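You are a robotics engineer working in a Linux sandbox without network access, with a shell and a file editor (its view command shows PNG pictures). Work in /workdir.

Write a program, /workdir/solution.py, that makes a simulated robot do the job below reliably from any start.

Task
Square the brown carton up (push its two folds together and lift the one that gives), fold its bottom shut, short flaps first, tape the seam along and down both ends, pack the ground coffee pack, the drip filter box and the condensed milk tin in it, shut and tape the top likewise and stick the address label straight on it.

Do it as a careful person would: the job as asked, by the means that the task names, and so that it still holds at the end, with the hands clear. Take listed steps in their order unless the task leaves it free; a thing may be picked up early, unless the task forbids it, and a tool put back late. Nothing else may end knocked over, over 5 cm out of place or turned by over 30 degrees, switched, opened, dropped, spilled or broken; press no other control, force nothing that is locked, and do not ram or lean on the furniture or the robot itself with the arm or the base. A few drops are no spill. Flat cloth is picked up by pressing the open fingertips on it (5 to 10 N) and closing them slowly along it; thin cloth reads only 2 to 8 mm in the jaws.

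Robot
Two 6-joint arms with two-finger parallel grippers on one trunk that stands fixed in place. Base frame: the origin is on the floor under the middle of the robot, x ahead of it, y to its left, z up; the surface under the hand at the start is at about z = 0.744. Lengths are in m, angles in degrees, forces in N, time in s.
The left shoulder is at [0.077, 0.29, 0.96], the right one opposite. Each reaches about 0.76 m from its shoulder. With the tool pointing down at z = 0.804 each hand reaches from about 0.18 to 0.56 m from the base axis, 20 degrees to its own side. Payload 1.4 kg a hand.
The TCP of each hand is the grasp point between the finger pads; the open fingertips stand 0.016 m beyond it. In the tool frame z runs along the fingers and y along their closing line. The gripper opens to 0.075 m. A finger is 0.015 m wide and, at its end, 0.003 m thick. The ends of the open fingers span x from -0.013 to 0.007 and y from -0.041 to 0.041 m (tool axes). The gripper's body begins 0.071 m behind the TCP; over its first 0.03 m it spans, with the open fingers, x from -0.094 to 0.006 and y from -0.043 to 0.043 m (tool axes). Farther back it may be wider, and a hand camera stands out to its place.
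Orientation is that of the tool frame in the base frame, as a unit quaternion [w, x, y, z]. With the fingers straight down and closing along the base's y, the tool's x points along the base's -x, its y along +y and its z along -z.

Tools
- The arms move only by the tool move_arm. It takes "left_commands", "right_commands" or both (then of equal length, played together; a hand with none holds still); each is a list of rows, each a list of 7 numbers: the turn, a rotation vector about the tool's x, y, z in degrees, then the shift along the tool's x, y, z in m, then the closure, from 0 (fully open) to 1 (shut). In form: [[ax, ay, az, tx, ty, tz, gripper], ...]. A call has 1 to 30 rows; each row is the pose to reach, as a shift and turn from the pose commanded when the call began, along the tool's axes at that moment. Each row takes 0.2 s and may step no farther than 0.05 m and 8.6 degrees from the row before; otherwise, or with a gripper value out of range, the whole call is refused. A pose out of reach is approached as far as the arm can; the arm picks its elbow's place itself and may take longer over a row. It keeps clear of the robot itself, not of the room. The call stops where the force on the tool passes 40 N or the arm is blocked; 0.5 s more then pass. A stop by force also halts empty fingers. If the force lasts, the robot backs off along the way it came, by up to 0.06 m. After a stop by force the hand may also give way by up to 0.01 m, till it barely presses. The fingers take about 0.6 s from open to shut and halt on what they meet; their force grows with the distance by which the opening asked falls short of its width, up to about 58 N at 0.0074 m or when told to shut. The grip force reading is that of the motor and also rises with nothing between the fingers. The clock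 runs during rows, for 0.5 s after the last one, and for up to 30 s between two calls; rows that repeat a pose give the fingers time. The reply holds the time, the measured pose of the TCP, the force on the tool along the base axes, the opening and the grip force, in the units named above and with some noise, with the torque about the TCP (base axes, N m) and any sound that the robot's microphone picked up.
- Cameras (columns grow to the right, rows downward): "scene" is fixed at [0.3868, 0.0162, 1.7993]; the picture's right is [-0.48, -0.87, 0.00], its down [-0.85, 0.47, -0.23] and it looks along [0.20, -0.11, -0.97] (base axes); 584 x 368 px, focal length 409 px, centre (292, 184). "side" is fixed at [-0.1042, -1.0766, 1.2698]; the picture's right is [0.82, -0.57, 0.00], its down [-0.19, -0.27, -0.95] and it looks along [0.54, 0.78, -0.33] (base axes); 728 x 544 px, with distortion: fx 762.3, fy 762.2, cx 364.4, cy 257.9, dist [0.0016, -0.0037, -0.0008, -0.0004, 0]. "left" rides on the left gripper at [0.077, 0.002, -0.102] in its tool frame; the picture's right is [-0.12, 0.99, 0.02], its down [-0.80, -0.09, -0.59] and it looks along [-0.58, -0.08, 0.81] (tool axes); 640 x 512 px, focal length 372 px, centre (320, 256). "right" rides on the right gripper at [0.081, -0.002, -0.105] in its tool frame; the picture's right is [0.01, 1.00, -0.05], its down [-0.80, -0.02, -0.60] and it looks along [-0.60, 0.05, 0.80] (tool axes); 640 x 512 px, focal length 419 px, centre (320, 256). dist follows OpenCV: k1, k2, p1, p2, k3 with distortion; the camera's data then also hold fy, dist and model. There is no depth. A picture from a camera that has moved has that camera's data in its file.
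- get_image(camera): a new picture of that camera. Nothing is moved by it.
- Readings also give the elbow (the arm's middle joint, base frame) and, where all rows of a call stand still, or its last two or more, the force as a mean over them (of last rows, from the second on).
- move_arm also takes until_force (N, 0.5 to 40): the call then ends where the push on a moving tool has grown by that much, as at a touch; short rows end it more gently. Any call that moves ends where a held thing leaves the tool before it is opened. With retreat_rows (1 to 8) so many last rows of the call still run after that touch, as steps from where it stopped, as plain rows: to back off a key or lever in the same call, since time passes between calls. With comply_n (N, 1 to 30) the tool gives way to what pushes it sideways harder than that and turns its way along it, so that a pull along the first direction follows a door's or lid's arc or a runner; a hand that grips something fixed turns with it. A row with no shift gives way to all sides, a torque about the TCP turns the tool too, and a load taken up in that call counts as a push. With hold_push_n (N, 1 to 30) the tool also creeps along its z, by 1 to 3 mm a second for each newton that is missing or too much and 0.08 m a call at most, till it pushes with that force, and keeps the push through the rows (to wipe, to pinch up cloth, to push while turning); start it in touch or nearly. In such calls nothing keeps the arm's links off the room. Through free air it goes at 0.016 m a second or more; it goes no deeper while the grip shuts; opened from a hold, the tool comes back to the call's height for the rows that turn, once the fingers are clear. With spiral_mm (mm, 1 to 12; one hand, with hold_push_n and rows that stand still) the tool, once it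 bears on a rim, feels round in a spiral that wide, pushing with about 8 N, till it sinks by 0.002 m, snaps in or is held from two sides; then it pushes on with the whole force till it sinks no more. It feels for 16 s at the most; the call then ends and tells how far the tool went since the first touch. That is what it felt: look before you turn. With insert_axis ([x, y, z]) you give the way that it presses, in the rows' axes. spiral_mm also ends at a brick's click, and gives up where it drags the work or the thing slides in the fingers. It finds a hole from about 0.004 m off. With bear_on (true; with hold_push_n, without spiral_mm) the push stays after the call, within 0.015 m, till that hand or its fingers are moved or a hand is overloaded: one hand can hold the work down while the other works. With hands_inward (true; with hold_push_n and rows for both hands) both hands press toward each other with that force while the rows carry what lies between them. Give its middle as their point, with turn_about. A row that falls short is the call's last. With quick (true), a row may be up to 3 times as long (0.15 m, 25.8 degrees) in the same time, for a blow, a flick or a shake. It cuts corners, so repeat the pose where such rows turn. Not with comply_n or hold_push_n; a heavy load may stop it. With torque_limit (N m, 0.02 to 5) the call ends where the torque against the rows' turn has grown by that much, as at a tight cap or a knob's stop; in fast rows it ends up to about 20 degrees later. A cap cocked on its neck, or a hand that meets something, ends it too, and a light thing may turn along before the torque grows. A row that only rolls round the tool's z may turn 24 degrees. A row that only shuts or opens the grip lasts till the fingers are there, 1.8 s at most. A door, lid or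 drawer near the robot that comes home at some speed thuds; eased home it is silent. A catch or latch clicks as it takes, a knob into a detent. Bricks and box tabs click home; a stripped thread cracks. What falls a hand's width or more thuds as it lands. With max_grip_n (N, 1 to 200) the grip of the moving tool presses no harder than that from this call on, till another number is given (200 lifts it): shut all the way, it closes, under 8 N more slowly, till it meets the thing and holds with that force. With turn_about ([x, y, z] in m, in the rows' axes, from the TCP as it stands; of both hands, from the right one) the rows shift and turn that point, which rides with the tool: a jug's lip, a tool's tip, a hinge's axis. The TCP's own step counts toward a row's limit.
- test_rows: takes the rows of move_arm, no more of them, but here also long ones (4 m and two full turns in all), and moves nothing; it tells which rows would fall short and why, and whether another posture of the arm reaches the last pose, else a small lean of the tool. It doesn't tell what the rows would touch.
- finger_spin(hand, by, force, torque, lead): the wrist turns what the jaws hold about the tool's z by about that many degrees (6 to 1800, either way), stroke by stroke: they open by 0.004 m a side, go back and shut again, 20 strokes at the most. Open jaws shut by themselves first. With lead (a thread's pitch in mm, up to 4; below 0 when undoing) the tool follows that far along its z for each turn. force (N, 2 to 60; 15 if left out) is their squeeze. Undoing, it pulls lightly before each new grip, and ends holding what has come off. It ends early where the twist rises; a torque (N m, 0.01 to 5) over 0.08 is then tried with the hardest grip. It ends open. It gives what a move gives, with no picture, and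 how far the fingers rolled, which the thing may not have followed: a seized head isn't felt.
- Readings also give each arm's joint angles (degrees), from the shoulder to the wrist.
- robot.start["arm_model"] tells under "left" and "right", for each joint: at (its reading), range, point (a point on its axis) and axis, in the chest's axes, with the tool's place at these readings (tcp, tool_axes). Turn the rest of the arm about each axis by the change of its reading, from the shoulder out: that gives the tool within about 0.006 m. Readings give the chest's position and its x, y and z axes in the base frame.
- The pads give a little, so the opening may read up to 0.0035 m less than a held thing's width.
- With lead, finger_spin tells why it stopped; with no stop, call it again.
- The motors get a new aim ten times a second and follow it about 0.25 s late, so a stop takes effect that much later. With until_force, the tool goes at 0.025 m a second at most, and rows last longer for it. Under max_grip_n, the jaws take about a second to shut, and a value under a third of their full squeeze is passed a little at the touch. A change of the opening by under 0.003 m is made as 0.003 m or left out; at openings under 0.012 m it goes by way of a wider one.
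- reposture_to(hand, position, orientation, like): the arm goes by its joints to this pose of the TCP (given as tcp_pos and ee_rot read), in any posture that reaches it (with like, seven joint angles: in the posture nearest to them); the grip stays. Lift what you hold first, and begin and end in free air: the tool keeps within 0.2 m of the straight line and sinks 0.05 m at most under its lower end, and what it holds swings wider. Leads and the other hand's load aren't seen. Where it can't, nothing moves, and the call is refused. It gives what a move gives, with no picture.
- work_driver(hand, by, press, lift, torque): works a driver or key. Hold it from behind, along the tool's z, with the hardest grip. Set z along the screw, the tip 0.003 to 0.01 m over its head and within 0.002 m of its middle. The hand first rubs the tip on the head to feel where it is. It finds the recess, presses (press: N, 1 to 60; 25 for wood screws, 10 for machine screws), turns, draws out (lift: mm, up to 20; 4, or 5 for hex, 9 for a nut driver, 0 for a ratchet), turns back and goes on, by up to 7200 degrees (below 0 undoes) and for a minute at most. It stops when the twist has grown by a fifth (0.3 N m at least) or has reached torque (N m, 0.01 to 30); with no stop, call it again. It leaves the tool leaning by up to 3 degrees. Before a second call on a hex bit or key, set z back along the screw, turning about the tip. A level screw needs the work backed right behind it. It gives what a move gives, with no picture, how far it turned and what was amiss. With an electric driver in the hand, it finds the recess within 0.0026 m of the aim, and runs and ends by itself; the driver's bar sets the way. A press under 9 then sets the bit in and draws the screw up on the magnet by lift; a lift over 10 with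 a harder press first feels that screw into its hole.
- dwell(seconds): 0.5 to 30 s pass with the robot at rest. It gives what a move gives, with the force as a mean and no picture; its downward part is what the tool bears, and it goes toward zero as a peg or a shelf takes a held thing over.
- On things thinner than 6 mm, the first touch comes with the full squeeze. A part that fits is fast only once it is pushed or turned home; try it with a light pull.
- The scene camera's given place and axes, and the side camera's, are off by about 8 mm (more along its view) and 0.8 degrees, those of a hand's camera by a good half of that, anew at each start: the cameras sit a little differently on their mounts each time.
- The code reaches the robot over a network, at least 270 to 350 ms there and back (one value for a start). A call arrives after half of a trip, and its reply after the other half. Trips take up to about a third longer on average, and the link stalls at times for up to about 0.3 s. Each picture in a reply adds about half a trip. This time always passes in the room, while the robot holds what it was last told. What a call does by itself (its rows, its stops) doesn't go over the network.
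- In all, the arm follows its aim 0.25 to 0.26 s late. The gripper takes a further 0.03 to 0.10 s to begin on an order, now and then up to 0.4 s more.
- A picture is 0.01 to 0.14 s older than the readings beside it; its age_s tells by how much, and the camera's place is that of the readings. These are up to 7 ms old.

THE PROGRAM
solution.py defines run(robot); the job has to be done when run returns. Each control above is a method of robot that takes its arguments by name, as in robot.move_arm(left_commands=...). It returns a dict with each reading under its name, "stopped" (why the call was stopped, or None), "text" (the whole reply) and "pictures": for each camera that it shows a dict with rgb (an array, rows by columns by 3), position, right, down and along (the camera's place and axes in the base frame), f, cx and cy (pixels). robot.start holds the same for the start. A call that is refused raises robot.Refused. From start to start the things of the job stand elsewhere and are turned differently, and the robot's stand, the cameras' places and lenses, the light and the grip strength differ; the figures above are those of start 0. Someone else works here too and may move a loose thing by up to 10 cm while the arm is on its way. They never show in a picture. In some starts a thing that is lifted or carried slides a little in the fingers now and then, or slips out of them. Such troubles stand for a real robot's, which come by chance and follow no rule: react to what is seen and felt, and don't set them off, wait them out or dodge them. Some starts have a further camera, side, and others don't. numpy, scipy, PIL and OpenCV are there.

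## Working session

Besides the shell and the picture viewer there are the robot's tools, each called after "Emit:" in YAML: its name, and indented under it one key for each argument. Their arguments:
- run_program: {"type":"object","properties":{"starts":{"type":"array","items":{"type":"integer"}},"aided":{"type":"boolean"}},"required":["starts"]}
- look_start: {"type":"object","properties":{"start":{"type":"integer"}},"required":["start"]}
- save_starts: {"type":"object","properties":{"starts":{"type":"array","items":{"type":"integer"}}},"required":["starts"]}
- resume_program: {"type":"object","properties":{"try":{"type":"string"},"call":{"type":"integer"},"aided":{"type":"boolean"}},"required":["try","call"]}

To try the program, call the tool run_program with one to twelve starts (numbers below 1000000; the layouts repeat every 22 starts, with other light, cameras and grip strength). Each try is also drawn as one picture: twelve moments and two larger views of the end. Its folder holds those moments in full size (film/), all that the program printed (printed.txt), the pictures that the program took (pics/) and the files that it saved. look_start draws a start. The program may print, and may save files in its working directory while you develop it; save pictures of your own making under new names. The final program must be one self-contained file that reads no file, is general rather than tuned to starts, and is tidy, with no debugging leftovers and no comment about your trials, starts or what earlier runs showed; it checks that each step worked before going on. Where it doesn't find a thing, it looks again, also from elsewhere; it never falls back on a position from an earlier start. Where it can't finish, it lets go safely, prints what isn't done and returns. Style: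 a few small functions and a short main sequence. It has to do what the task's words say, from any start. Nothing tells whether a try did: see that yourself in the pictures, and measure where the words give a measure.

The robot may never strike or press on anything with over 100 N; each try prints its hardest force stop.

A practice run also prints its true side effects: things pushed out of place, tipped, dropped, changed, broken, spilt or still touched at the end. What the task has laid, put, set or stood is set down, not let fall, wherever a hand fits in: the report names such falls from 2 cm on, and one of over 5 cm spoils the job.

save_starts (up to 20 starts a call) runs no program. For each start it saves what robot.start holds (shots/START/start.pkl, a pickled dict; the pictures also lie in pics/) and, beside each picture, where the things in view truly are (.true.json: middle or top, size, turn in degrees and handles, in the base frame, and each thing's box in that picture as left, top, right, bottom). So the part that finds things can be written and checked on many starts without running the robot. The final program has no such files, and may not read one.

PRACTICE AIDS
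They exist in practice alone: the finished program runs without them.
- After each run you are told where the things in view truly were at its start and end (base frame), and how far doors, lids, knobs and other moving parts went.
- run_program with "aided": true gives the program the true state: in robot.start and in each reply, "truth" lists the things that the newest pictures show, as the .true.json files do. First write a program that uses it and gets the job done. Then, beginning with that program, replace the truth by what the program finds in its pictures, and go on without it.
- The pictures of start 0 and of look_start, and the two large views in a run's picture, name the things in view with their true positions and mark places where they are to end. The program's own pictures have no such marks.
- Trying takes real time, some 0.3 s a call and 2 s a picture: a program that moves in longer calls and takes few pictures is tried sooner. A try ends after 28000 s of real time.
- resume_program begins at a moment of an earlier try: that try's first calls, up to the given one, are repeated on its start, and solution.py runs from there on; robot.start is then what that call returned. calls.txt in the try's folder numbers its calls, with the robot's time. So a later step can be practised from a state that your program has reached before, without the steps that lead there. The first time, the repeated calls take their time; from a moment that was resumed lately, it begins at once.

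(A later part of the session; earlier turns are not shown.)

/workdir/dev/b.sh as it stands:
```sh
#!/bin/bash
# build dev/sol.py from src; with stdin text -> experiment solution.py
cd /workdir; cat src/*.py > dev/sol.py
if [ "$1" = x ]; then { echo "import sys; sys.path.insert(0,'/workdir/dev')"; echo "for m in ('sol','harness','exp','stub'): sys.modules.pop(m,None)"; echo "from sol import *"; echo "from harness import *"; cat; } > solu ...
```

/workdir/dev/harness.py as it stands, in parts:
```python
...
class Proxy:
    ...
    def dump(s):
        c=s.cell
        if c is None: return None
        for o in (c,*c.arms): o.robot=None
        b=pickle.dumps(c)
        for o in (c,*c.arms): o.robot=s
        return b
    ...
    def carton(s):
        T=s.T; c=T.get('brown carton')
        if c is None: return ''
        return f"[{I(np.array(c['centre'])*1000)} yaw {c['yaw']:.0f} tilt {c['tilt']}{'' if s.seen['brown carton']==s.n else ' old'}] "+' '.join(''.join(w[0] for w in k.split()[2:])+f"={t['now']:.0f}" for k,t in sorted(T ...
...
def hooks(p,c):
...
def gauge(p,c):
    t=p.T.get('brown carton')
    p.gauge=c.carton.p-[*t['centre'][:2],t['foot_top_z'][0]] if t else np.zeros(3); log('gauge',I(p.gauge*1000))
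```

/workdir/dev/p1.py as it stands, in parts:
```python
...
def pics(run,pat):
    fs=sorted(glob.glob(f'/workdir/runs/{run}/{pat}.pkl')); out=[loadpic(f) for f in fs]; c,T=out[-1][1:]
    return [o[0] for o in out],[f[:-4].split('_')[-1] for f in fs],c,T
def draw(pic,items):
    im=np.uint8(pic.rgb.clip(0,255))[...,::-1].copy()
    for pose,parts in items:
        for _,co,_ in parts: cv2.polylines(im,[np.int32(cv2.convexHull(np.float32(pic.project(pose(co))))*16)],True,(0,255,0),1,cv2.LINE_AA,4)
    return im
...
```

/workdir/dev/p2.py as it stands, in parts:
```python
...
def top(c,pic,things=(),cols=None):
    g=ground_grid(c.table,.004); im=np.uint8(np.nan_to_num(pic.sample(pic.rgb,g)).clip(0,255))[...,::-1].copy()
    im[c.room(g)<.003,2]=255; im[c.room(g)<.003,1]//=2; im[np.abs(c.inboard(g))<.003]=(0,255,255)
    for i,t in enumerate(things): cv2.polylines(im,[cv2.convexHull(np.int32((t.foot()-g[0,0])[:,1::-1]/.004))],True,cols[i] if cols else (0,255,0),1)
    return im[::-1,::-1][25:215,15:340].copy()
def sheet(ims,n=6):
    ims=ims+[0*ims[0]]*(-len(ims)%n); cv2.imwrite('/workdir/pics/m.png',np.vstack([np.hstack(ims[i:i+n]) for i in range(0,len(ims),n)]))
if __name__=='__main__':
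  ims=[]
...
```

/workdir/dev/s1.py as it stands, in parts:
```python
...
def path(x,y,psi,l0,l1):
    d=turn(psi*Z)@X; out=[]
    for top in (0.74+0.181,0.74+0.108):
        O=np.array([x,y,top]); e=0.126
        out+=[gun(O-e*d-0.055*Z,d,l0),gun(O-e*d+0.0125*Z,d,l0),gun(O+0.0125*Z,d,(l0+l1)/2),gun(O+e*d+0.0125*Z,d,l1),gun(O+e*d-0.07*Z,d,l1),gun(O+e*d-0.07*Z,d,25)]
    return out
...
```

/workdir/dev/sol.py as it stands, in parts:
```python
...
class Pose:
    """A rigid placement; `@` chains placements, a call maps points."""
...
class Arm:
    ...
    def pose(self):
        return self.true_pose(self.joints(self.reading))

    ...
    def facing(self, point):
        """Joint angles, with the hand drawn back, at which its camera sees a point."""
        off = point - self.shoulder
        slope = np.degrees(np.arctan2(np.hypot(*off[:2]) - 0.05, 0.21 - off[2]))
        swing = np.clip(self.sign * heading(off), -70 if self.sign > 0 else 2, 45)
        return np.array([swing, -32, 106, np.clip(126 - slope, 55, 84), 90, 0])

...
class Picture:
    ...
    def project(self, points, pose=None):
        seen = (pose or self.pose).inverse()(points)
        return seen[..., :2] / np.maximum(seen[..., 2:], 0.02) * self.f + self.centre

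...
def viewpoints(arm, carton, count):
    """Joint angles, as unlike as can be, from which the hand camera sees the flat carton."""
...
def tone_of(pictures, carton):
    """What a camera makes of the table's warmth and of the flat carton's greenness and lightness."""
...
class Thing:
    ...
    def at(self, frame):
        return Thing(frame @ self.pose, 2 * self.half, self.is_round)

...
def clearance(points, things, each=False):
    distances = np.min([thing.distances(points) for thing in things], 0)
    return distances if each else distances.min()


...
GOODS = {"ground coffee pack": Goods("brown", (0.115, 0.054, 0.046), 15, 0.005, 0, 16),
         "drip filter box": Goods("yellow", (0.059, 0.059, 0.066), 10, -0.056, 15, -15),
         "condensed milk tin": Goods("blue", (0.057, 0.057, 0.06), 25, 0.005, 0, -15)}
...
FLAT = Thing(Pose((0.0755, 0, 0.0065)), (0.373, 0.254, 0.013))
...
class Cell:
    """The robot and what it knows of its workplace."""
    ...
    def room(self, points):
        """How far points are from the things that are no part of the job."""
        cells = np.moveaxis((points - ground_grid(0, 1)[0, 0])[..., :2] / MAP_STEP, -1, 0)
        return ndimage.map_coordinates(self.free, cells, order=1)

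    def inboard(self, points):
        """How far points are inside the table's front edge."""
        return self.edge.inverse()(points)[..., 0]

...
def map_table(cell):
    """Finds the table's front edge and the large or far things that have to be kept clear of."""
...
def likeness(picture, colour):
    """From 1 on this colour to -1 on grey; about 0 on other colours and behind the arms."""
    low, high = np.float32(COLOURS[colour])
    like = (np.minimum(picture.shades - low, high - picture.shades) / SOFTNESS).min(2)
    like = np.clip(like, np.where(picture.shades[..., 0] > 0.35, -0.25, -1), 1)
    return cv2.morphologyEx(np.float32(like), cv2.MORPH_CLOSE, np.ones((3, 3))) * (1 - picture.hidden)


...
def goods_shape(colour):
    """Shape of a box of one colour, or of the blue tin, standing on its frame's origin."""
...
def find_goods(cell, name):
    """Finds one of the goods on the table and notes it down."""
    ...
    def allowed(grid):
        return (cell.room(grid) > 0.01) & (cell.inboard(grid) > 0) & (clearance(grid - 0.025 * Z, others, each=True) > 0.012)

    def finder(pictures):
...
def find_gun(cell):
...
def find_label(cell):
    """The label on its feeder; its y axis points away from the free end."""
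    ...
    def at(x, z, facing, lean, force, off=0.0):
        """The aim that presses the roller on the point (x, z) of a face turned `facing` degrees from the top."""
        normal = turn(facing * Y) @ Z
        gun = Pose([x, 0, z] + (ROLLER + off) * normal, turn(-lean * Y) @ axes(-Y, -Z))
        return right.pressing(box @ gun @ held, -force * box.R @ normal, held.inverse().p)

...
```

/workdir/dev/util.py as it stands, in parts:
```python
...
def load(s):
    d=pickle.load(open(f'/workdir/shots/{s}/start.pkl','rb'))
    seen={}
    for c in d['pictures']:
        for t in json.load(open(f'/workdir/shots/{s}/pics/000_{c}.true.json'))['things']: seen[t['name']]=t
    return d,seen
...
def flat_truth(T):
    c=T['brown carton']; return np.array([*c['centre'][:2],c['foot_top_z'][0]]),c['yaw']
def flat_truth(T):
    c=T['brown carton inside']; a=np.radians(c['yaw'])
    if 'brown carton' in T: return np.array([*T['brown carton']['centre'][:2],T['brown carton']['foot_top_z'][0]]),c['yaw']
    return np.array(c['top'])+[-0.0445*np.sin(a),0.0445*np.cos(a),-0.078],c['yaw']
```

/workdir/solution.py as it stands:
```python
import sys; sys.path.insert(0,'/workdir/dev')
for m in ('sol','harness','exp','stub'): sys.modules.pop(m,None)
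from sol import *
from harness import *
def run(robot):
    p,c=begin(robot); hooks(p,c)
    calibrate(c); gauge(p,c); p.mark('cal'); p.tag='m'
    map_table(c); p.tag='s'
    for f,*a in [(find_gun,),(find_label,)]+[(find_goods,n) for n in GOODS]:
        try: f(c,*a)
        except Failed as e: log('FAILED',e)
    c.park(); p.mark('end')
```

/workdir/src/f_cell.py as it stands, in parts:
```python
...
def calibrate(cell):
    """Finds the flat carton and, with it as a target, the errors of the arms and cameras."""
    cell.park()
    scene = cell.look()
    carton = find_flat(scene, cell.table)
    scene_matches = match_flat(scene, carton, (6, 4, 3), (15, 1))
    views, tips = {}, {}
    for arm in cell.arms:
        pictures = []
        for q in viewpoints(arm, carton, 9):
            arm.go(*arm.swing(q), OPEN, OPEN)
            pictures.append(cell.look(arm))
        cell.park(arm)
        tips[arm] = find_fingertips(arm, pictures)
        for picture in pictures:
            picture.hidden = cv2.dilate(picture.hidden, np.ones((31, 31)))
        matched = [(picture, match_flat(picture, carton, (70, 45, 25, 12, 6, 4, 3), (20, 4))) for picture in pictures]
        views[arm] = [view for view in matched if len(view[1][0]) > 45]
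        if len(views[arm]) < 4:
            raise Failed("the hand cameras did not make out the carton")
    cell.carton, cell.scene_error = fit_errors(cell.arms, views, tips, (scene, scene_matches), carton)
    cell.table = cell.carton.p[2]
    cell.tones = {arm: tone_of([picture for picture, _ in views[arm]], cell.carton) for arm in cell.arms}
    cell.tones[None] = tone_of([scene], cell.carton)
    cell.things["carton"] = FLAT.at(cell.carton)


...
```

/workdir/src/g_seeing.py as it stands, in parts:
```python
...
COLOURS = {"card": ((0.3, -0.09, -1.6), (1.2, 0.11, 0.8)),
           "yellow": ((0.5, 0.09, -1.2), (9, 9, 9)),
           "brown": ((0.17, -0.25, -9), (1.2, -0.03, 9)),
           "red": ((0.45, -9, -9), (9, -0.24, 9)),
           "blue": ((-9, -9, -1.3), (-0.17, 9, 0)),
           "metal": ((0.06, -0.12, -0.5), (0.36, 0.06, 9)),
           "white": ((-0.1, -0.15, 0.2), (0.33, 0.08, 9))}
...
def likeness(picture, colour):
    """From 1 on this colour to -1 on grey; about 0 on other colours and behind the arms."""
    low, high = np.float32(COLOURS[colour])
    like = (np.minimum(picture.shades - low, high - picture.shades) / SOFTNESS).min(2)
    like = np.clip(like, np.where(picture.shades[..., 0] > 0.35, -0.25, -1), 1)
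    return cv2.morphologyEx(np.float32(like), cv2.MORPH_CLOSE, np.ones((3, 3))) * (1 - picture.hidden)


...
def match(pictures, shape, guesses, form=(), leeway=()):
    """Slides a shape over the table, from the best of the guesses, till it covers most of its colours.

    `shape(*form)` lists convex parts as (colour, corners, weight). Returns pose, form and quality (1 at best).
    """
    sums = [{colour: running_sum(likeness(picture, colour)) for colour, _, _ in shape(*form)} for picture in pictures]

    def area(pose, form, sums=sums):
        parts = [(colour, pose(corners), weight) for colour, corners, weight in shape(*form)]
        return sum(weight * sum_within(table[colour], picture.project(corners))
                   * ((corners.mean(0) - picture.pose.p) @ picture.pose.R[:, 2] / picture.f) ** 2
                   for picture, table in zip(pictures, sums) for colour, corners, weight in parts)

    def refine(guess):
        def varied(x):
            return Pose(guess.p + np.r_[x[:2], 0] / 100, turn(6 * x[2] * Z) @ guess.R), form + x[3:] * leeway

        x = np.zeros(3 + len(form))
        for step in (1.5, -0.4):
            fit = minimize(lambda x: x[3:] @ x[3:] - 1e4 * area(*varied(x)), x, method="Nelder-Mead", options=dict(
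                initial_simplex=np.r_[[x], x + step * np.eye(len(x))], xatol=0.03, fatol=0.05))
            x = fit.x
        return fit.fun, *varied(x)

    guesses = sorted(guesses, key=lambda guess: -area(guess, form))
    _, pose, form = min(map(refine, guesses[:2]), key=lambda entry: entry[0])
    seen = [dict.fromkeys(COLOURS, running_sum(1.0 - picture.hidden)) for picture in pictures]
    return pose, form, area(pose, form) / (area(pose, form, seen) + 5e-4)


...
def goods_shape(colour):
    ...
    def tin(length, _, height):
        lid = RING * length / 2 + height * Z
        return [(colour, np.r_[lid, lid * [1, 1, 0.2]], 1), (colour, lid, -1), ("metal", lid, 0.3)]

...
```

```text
truly, at the start (base frame, m): brown carton middle [0.484, -0.062, 0.746], turned -56.0 degrees; ground coffee pack middle [0.43, 0.165, 0.766], turned -48.0 degrees; brown carton inside top [0.447, -0.087, 0.823], turned -56.0 degrees; drip filter box middle [0.498, 0.355, 0.779], turned -136.0 degrees; condensed milk tin middle [0.552, 0.242, 0.774], turned 164.0 degrees; address label middle [0.677, 0.185, 0.82], turned -93.0 degrees; brown carton left bottom flap middle [0.394, -0.081, 0.753], turned to 0.0 degrees (shut 90.0, open 0.0); brown carton front bottom flap middle [0.41, -0.112, 0.746], turned to 0.0 degrees (shut 90.0, open 0.0); brown carton left wall middle [0.464, -0.033, 0.753], turned to 2.0 degrees (shut 90.0, open 0.0); brown carton back bottom flap middle [0.495, -0.236, 0.755], turned to 0.0 degrees (shut 90.0, open 0.0); brown carton left top flap middle [0.534, 0.015, 0.753], turned to 0.0 degrees (shut 90.0, open 0.0); brown carton right bottom flap middle [0.518, -0.263, 0.749], turned to -0.0 degrees (shut 90.0, open 0.0); brown carton back wall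 middle [0.568, -0.186, 0.755], turned to 178.0 degrees (shut 90.0, open 0.0); brown carton front top flap middle [0.557, -0.012, 0.746], turned to 0.0 degrees (shut 90.0, open 0.0); brown carton right wall middle [0.588, -0.215, 0.749], turned to 2.0 degrees (shut 90.0, open 0.0); brown carton back top flap middle [0.642, -0.136, 0.755], turned to 0.0 degrees (shut 90.0, open 0.0)
truly, at the end (base frame, m): brown carton middle [0.484, -0.062, 0.746], turned -56.0 degrees; ground coffee pack middle [0.43, 0.165, 0.766], turned -48.0 degrees; brown carton inside top [0.447, -0.087, 0.823], turned -56.0 degrees; drip filter box middle [0.498, 0.355, 0.779], turned -136.0 degrees; condensed milk tin middle [0.552, 0.242, 0.774], turned 164.0 degrees; address label middle [0.677, 0.185, 0.82], turned -93.0 degrees
truly, parts that move: brown carton left bottom flap turns from 90 (shut) to 0 (open) degrees: 0 at the start, 0 to 0 on the way, 0 at the end; brown carton front bottom flap turns from 90 (shut) to 0 (open) degrees: 0 at the start, 0 to 0 on the way, 0 at the end; brown carton left wall turns from 90 (shut) to 0 (open) degrees: 2 at the start, 2 to 2 on the way, 2 at the end; brown carton back bottom flap turns from 90 (shut) to 0 (open) degrees: 0 at the start, 0 to 0 on the way, 0 at the end; brown carton left top flap turns from 90 (shut) to 0 (open) degrees: 0 at the start, 0 to 0 on the way, 0 at the end; brown carton right bottom flap turns from 90 (shut) to 0 (open) degrees: -0 at the start, -0 to -0 on the way, -0 at the end; brown carton back wall turns from 90 (shut) to 0 (open) degrees: 178 at the start, 178 to 178 on the way, 178 at the end; brown carton front top flap turns from 90 (shut) to 0 (open) degrees: 0 at the start, 0 to 0 on the way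, 0 at the end

start 19: the program ran to its end; ended at 120 s after 71 calls; force stops 0; side effects: none; picture: runs/061_start19/film.png
truly, at the start (base frame, m): brown carton middle [0.451, -0.059, 0.735], turned -13.0 degrees; ground coffee pack middle [0.392, 0.26, 0.753], turned 150.0 degrees; brown carton inside top [0.441, -0.103, 0.812], turned -13.0 degrees; drip filter box middle [0.513, 0.205, 0.769], turned 99.0 degrees; condensed milk tin middle [0.359, 0.111, 0.762], turned 136.0 degrees; address label middle [0.634, 0.203, 0.809], turned -118.0 degrees; brown carton left top flap middle [0.435, 0.031, 0.742], turned to 0.0 degrees (shut 90.0, open 0.0); brown carton front top flap middle [0.47, 0.027, 0.735], turned to 0.0 degrees (shut 90.0, open 0.0); brown carton left bottom flap middle [0.398, -0.135, 0.742], turned to 0.0 degrees (shut 90.0, open 0.0); brown carton left wall middle [0.417, -0.052, 0.742], turned to 2.0 degrees (shut 90.0, open 0.0); brown carton front bottom flap middle [0.431, -0.146, 0.735], turned to 0.0 degrees (shut 90.0, open 0.0); brown carton back top flap middle [0.616, -0.005, 0.744], turned to 0.0 degrees (shut 90.0, open 0.0); label feeder middle [0.657, 0.191, 0.771], turned -118.0 degrees; brown carton back bottom flap middle [0.578, -0.179, 0.744], turned to 0.0 degrees (shut 90.0, open 0.0); brown carton back wall middle [0.597, -0.092, 0.744], turned to 178.0 degrees (shut 90.0, open 0.0)
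truly, at the end (base frame, m): brown carton middle [0.451, -0.059, 0.735], turned -13.0 degrees; ground coffee pack middle [0.392, 0.26, 0.753], turned 150.0 degrees; brown carton inside top [0.441, -0.103, 0.812], turned -13.0 degrees; drip filter box middle [0.513, 0.205, 0.769], turned 99.0 degrees; condensed milk tin middle [0.359, 0.111, 0.762], turned 136.0 degrees; address label middle [0.634, 0.203, 0.809], turned -118.0 degrees
truly, parts that move: brown carton left top flap turns from 90 (shut) to 0 (open) degrees: 0 at the start, 0 to 0 on the way, 0 at the end; brown carton front top flap turns from 90 (shut) to 0 (open) degrees: 0 at the start, 0 to 0 on the way, 0 at the end; brown carton left bottom flap turns from 90 (shut) to 0 (open) degrees: 0 at the start, 0 to 0 on the way, 0 at the end; brown carton left wall turns from 90 (shut) to 0 (open) degrees: 2 at the start, 2 to 2 on the way, 2 at the end; brown carton front bottom flap turns from 90 (shut) to 0 (open) degrees: 0 at the start, 0 to 0 on the way, 0 at the end; brown carton back top flap turns from 90 (shut) to 0 (open) degrees: 0 at the start, 0 to 0 on the way, 0 at the end; brown carton back bottom flap turns from 90 (shut) to 0 (open) degrees: 0 at the start, 0 to 0 on the way, 0 at the end; brown carton back wall turns from 90 (shut) to 0 (open) degrees: 178 at the start, 178 to 178 on the way, 178 at the end
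```

```bash
cd /workdir && for d in runs/061*; do echo $d $(grep gauge $d/log.txt); grep -E "SEEN|FAILED" $d/log.txt | awk '{printf "%s ", $2; for(i=3;i<=NF;i++) if($i ~ /^q=/){printf "%s %s %s %s | ", $(i-1), $i, $(i+2), $(i+4)}}'; echo; done
```

```text
runs/061_start10 gauge -1,6,0
red -6 q=0.81 7,-1/2  | addres -87 q=0.75 -1,2/0  | ground 102,46,48 q=0.75 -2,-3/0 108,53,41 | drip 54,52,67 q=0.79 2,0/1 54,54,63 | conden 57,57,69 q=0.41 304,-1000/30 54,54,55 | 
runs/061_start11 gauge 6,10,-1
red -42 q=0.74 3,-1/1  | addres -82 q=0.76 1,-2/0  | ground 105,53,48 q=0.77 2,-3/-1 109,53,45 | drip 61,59,76 q=0.87 0,-3/1 61,61,72 | conden 70,57,67 q=0.56 226,-1039/31 55,55,56 | 
runs/061_start12 gauge 6,0,1
red 17 q=0.73 1,1/1  | addres -118 q=0.88 0,-2/-1  | ground 108,53,39 q=0.75 1,-2/0 108,53,44 | drip 56,54,67 q=0.73 1,-1/-1 56,56,66 | conden 59,57,56 q=0.42 -1,-2/16 60,60,61 | 
runs/061_start14 gauge -8,7,0
red -32 q=0.79 4,2/1  | addres -97 q=0.84 1,1/0  | ground 110,47,47 q=0.76 3,-2/0 113,55,43 | drip 58,59,75 q=0.86 4,-1/-1 61,61,72 | conden 64,57,64 q=0.68 110,-1029/22 59,59,60 | 
runs/061_start15 gauge 1,-7,1
red -34 q=0.74 3,0/1  | addres -93 q=0.79 0,0/0  | ground 111,52,41 q=0.71 2,0/0 110,54,44 | drip 62,62,61 q=0.88 2,1/1 61,61,68 | conden 68,57,68 q=0.79 160,-968/-18 59,59,60 | 
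runs/061_start19 gauge 7,13,-2
red -2 q=0.53 -1,1/1  | addres -119 q=0.81 4,-1/-1  | ground 120,53,42 q=0.83 6,2/-1 121,59,39 | drip 58,59,63 q=0.87 8,3/-2 57,57,72 | conden 59,57,69 q=0.39 457,-862/10 55,55,56 | 
runs/061_start2 gauge -9,2,1
red 41 q=0.81 3,2/1  | addres -108 q=0.80 1,2/0  | ground 107,50,44 q=0.85 2,1/0 106,52,45 | drip 58,57,74 q=0.86 3,0/0 58,58,73 | conden 64,57,67 q=0.42 256,-1038/18 56,56,57 | 
runs/061_start4 gauge -2,-8,-2
red -26 q=0.72 2,-1/1  | addres -92 q=0.79 1,0/0  | ground 114,52,41 q=0.85 5,-1/-1 117,57,40 | drip 60,58,65 q=0.86 5,-2/-1 59,59,66 | conden 70,57,69 q=0.58 124,-990/-7 60,60,61 | 
runs/061_start6 gauge -13,-1,-3
red 33 q=0.75 2,1/1  | addres -93 q=0.88 2,-1/0  | ground 117,54,49 q=0.89 2,0/-1 124,61,43 | drip 52,52,71 q=0.83 3,0/-2 53,53,69 | conden 68,57,67 q=0.72 161,-969/-15 57,57,58 | 
runs/061_start7 gauge -3,5,-1
red 8 q=0.69 2,1/0  | addres -96 q=0.80 0,0/0  | ground 110,53,36 q=0.84 2,1/0 109,53,42 | drip 60,61,67 q=0.83 1,0/0 61,61,67 | conden 59,57,44 q=0.29 -1,-1/-23 62,62,63 | 
runs/061_start8 gauge -9,2,1
red -6 q=0.71 0,1/0  | addres -122 q=0.82 0,0/1  | ground 117,58,44 q=0.80 -1,2/0 122,60,45 | drip 61,61,66 q=0.85 -1,3/0 60,60,71 | conden 67,57,59 q=0.67 129,-1046/-36 61,61,62 | 
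runs/061_start9 gauge 3,-1,2
red -50 q=0.66 2,-3/0  | addres -80 q=0.81 2,0/0  | ground 114,56,36 q=0.67 3,1/-1 117,57,40 | drip 54,53,65 q=0.88 5,0/0 55,55,64 | conden 72,57,67 q=0.71 14,-1007/3 59,59,60 | 
```

```bash
cd /workdir
python3 - <<'E'
s=open('src/g_seeing.py').read()
s=s.replace('''        return (cell.room(grid) > 0.01) & (cell.inboard(grid) > 0) & (clearance(grid - 0.025 * Z, others, each=True) > 0.012)
''','''        return ((grid[..., 1] > -0.5) & (cell.room(grid) > 0.02) & (cell.inboard(grid) > 0)
                & (clearance(grid - 0.025 * Z, others, each=True) > 0.012))
''')
open('src/g_seeing.py','w').write(s)
E
dev/b.sh; cat > dev/p3.py <<'E'
from p2 import *
import sol
def state(s):
    run=sorted(glob.glob(f'/workdir/runs/06[01]_start{s}'))[-1].split('/')[-1]
    P,cams,c,T=pics(run,'*_[ms]_*')
    if not hasattr(c,'things') or not c.things:
        c.things={'carton':FLAT.at(c.carton)}; tone={k:tone_of([p for p,n in zip(P,cams) if n==k],c.carton) for k in cams}
        for p,n in zip(P,cams): p.shades-=tone[n]
        c.survey=lambda p:P[:3] if p[1]>-.2 else [P[0],P[3],P[4]]
        map_table(c); find_gun(c); find_label(c)
    else: c.survey=lambda p:P[3:6]
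    for n in GOODS:
        t=find_goods(c,n); e=np.linalg.norm(t.pose.p-T[n]['centre']-c.carton.p+flat_truth(T)[0])
        if e>.007: print(s,n,e)
    del c.survey
    for o in (c,*c.arms): o.robot=None
    return c,T,P[0]
if __name__=='__main__':
    sol.Cell.tones={}
    D={s:state(s) for s in (0,1,2,4,5,6,7,8,9,10,11,12,13,14,15,19)}; pickle.dump(D,open('/workdir/dev/lay.pkl','wb'))
    sheet([cv2.putText(top(c,pic,c.things.values()),str(s),(3,185),0,0.7,(0,255,0),2) for s,(c,T,pic) in D.items()])
E
cd dev; python3 p3.py
```

```text
Traceback (most recent call last):
  File "/workdir/dev/p3.py", line 20, in <module>
    D={s:state(s) for s in (0,1,2,4,5,6,7,8,9,10,11,12,13,14,15,19)}; pickle.dump(D,open('/workdir/dev/lay.pkl','wb'))
         ~~~~~^^^
  File "/workdir/dev/p3.py", line 13, in state
    t=find_goods(c,n); e=np.linalg.norm(t.pose.p-T[n]['centre']-c.carton.p+flat_truth(T)[0])
  File "/workdir/dev/sol.py", line 852, in find_goods
    cell.things[name] = seek(cell, name, place, finder)
                        ~~~~^^^^^^^^^^^^^^^^^^^^^^^^^^^
  File "/workdir/dev/sol.py", line 833, in seek
    raise Failed(f"the {name} was not found")
sol.Failed: the condensed milk tin was not found
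```

View /workdir/pics/m.png

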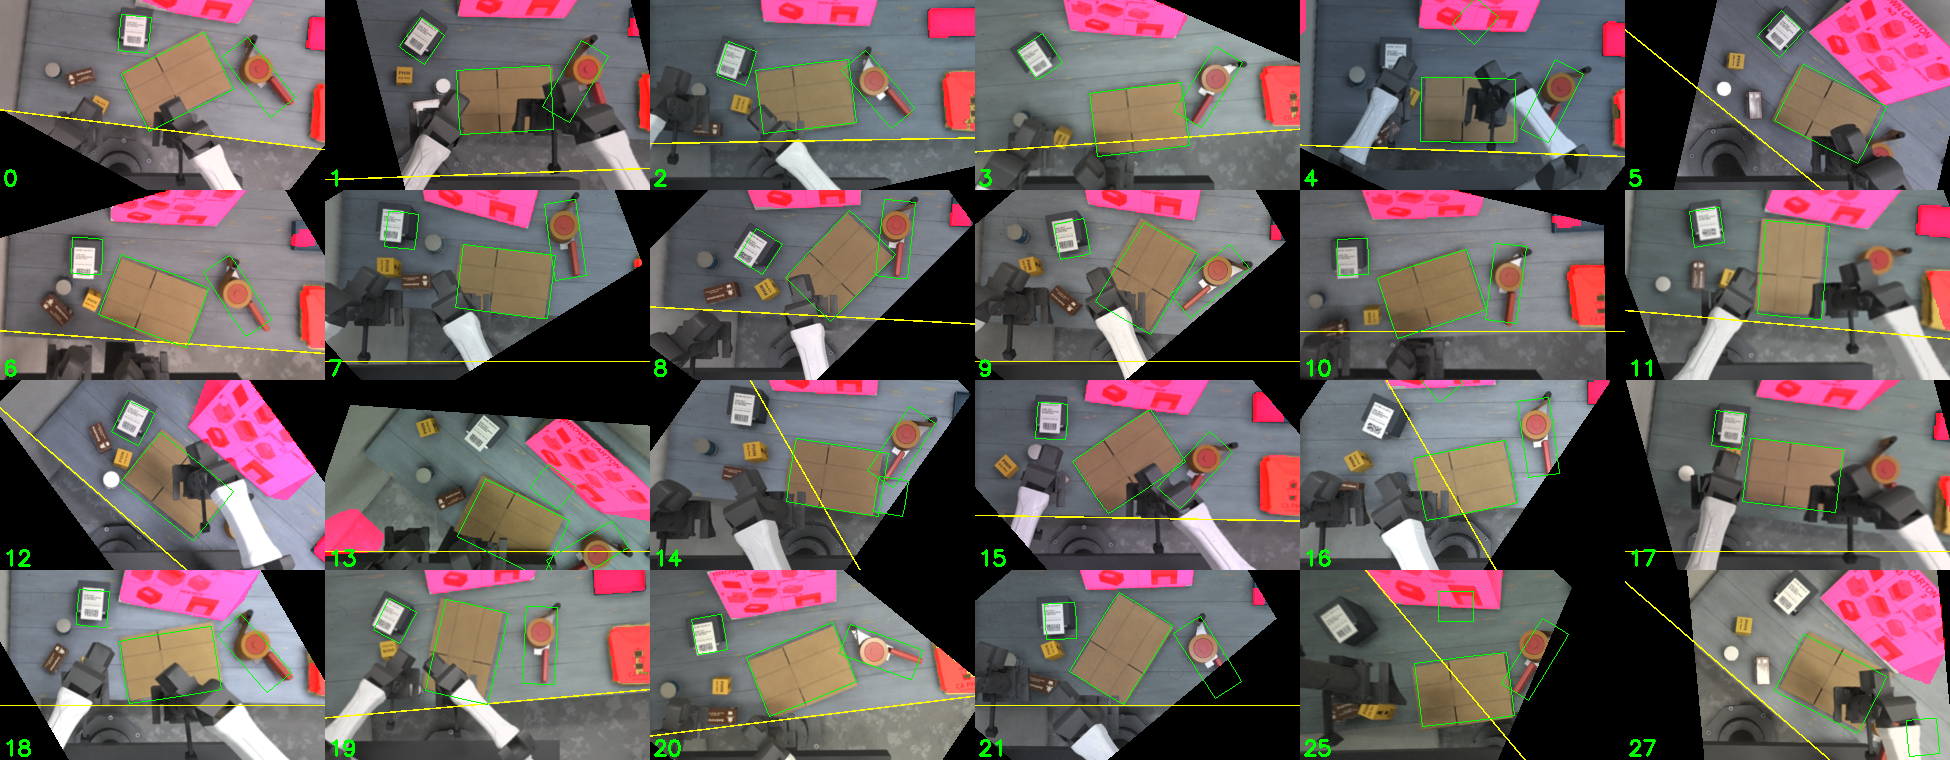

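```bash
cd /workdir/dev; cat > /tmp/c3.py <<'E'
import sys; sys.path.insert(0,'/workdir/dev')
from p2 import *
ims=[]
for s in (2,4,6,7,8,9,10,11,12,14,15,19):
    P,cams,c,T=pics(f'061_start{s}','*_m_*'); t=T['condensed milk tin']; m=np.array(t['centre'])+c.carton.p-flat_truth(T)[0]
    for pic in P[4:6]:
        r=.06*pic.f/np.linalg.norm(m-pic.pose.p); cut=lambda im:cv2.resize(cv2.getRectSubPix(np.uint8(np.clip(im,0,255)),(int(2*r),)*2,tuple(pic.project(m))),(130,130))
        ims+=[cut(draw(pic,[(Pose(m-t['size'][2]/2*Z),goods_shape('blue')(*t['size']))])),cut(np.stack([likeness(pic,'blue')*127+128,0*pic.hidden,likeness(pic,'metal')*127+128],-1))]
sheet(ims,12)
E
python3 /tmp/c3.py
```

```text
(no output)
```

View /workdir/pics/m.png

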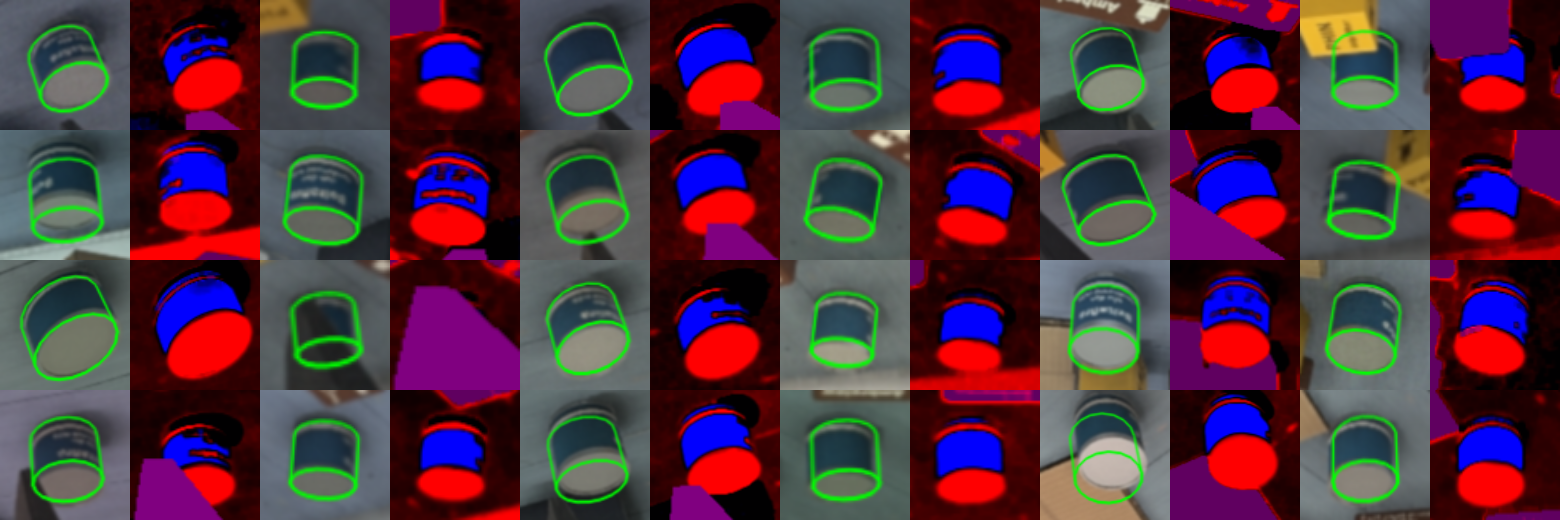

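```bash
cd /workdir && python3 - <<'E'
s=open('src/g_seeing.py').read()
s=s.replace('''    low, high = np.float32(COLOURS[colour])
''','''    if colour == "tin":
        return np.maximum(likeness(picture, "blue"), likeness(picture, "metal"))
    low, high = np.float32(COLOURS[colour])
''')
s=s.replace('''[(colour, np.r_[lid, lid * [1, 1, 0.2]], 1), (colour, lid, -1), ("metal", lid, 0.3)]''','''[("tin", np.r_[lid, lid * [1, 1, 0]], 1), (colour, np.r_[lid, lid * [1, 1, 0.25]], 0.5), (colour, lid, -0.5)]''')
s=s.replace("seen = [dict.fromkeys(COLOURS, running","seen = [dict.fromkeys(sums[0], running").replace('"metal": ((0.06,','"metal": ((0.07,')
open('src/g_seeing.py','w').write(s)
s=open('src/f_cell.py').read()
s=s.replace("for q in viewpoints(arm, carton, 9):","for q in [arm.facing(carton.p), *viewpoints(arm, carton, 9), arm.facing(carton.p + 0.2 * arm.sign * -Y)]:")
open('src/f_cell.py','w').write(s)
E
dev/b.sh; cd dev; python3 p3.py || rm ../pics/m.png
```

```text
Traceback (most recent call last):
  File "/workdir/dev/p3.py", line 20, in <module>
    D={s:state(s) for s in (0,1,2,4,5,6,7,8,9,10,11,12,13,14,15,19)}; pickle.dump(D,open('/workdir/dev/lay.pkl','wb'))
         ~~~~~^^^
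  File "/workdir/dev/p3.py", line 13, in state
    t=find_goods(c,n); e=np.linalg.norm(t.pose.p-T[n]['centre']-c.carton.p+flat_truth(T)[0])
  File "/workdir/dev/sol.py", line 854, in find_goods
    cell.things[name] = seek(cell, name, place, finder)
                        ~~~~^^^^^^^^^^^^^^^^^^^^^^^^^^^
  File "/workdir/dev/sol.py", line 835, in seek
    raise Failed(f"the {name} was not found")
sol.Failed: the condensed milk tin was not found
```

View /workdir/pics/m.png

```text
The path /workdir/pics/m.png does not exist. Please provide a valid path.
```

```bash
cd /workdir/dev; cat > /tmp/c4.py <<'E'
import sys; sys.path.insert(0,'/workdir/dev')
from p3 import *
sol.Cell.tones={}; o=sol.spots
def sp(P,col,*a):
    g=o(P,col,*a)
    if col=='blue': print([I(x.p[:2]*1000) for x in g[::9]],end=' ')
    return g
sol.spots=sp; sol.SEEN=lambda n,p,f,q: 'tin' in n and print(I(p.p[:2]*1000),I(f*1000),round(q,2))
for s in (0,1,2,4,5,6,7,8,9,10,11,12,13,14,15,19):
    print(s,I(np.array(load(s)[1]['condensed milk tin']['centre'][:2])*1000),end=' ')
    try: state(s)
    except Failed: print('FAIL'); break
E
python3 /tmp/c4.py | uniq
```

```text
0 551,265 ['540,264'] 558,266 54,57,54 0.56
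1 505,30 ['426,510', '426,516', '426,522'] 429,514 57,57,60 0.0
['426,510', '426,516', '426,522'] 429,514 57,57,60 0.0
FAIL
```

```bash
cd /workdir/dev; sed -i 's/^        t=find_goods(c,n); e=\(.*\)$/        try: t=find_goods(c,n)\n        except Failed: print(s,n,"FAIL"); continue\n        e=\1/' p3.py; python3 p3.py || rm ../pics/m.png
```

```text
1 condensed milk tin FAIL
4 condensed milk tin 0.008406411746651027
9 condensed milk tin 0.007615253891928113
19 ground coffee pack 0.00795356273497154
19 drip filter box 0.011852012418611642
```

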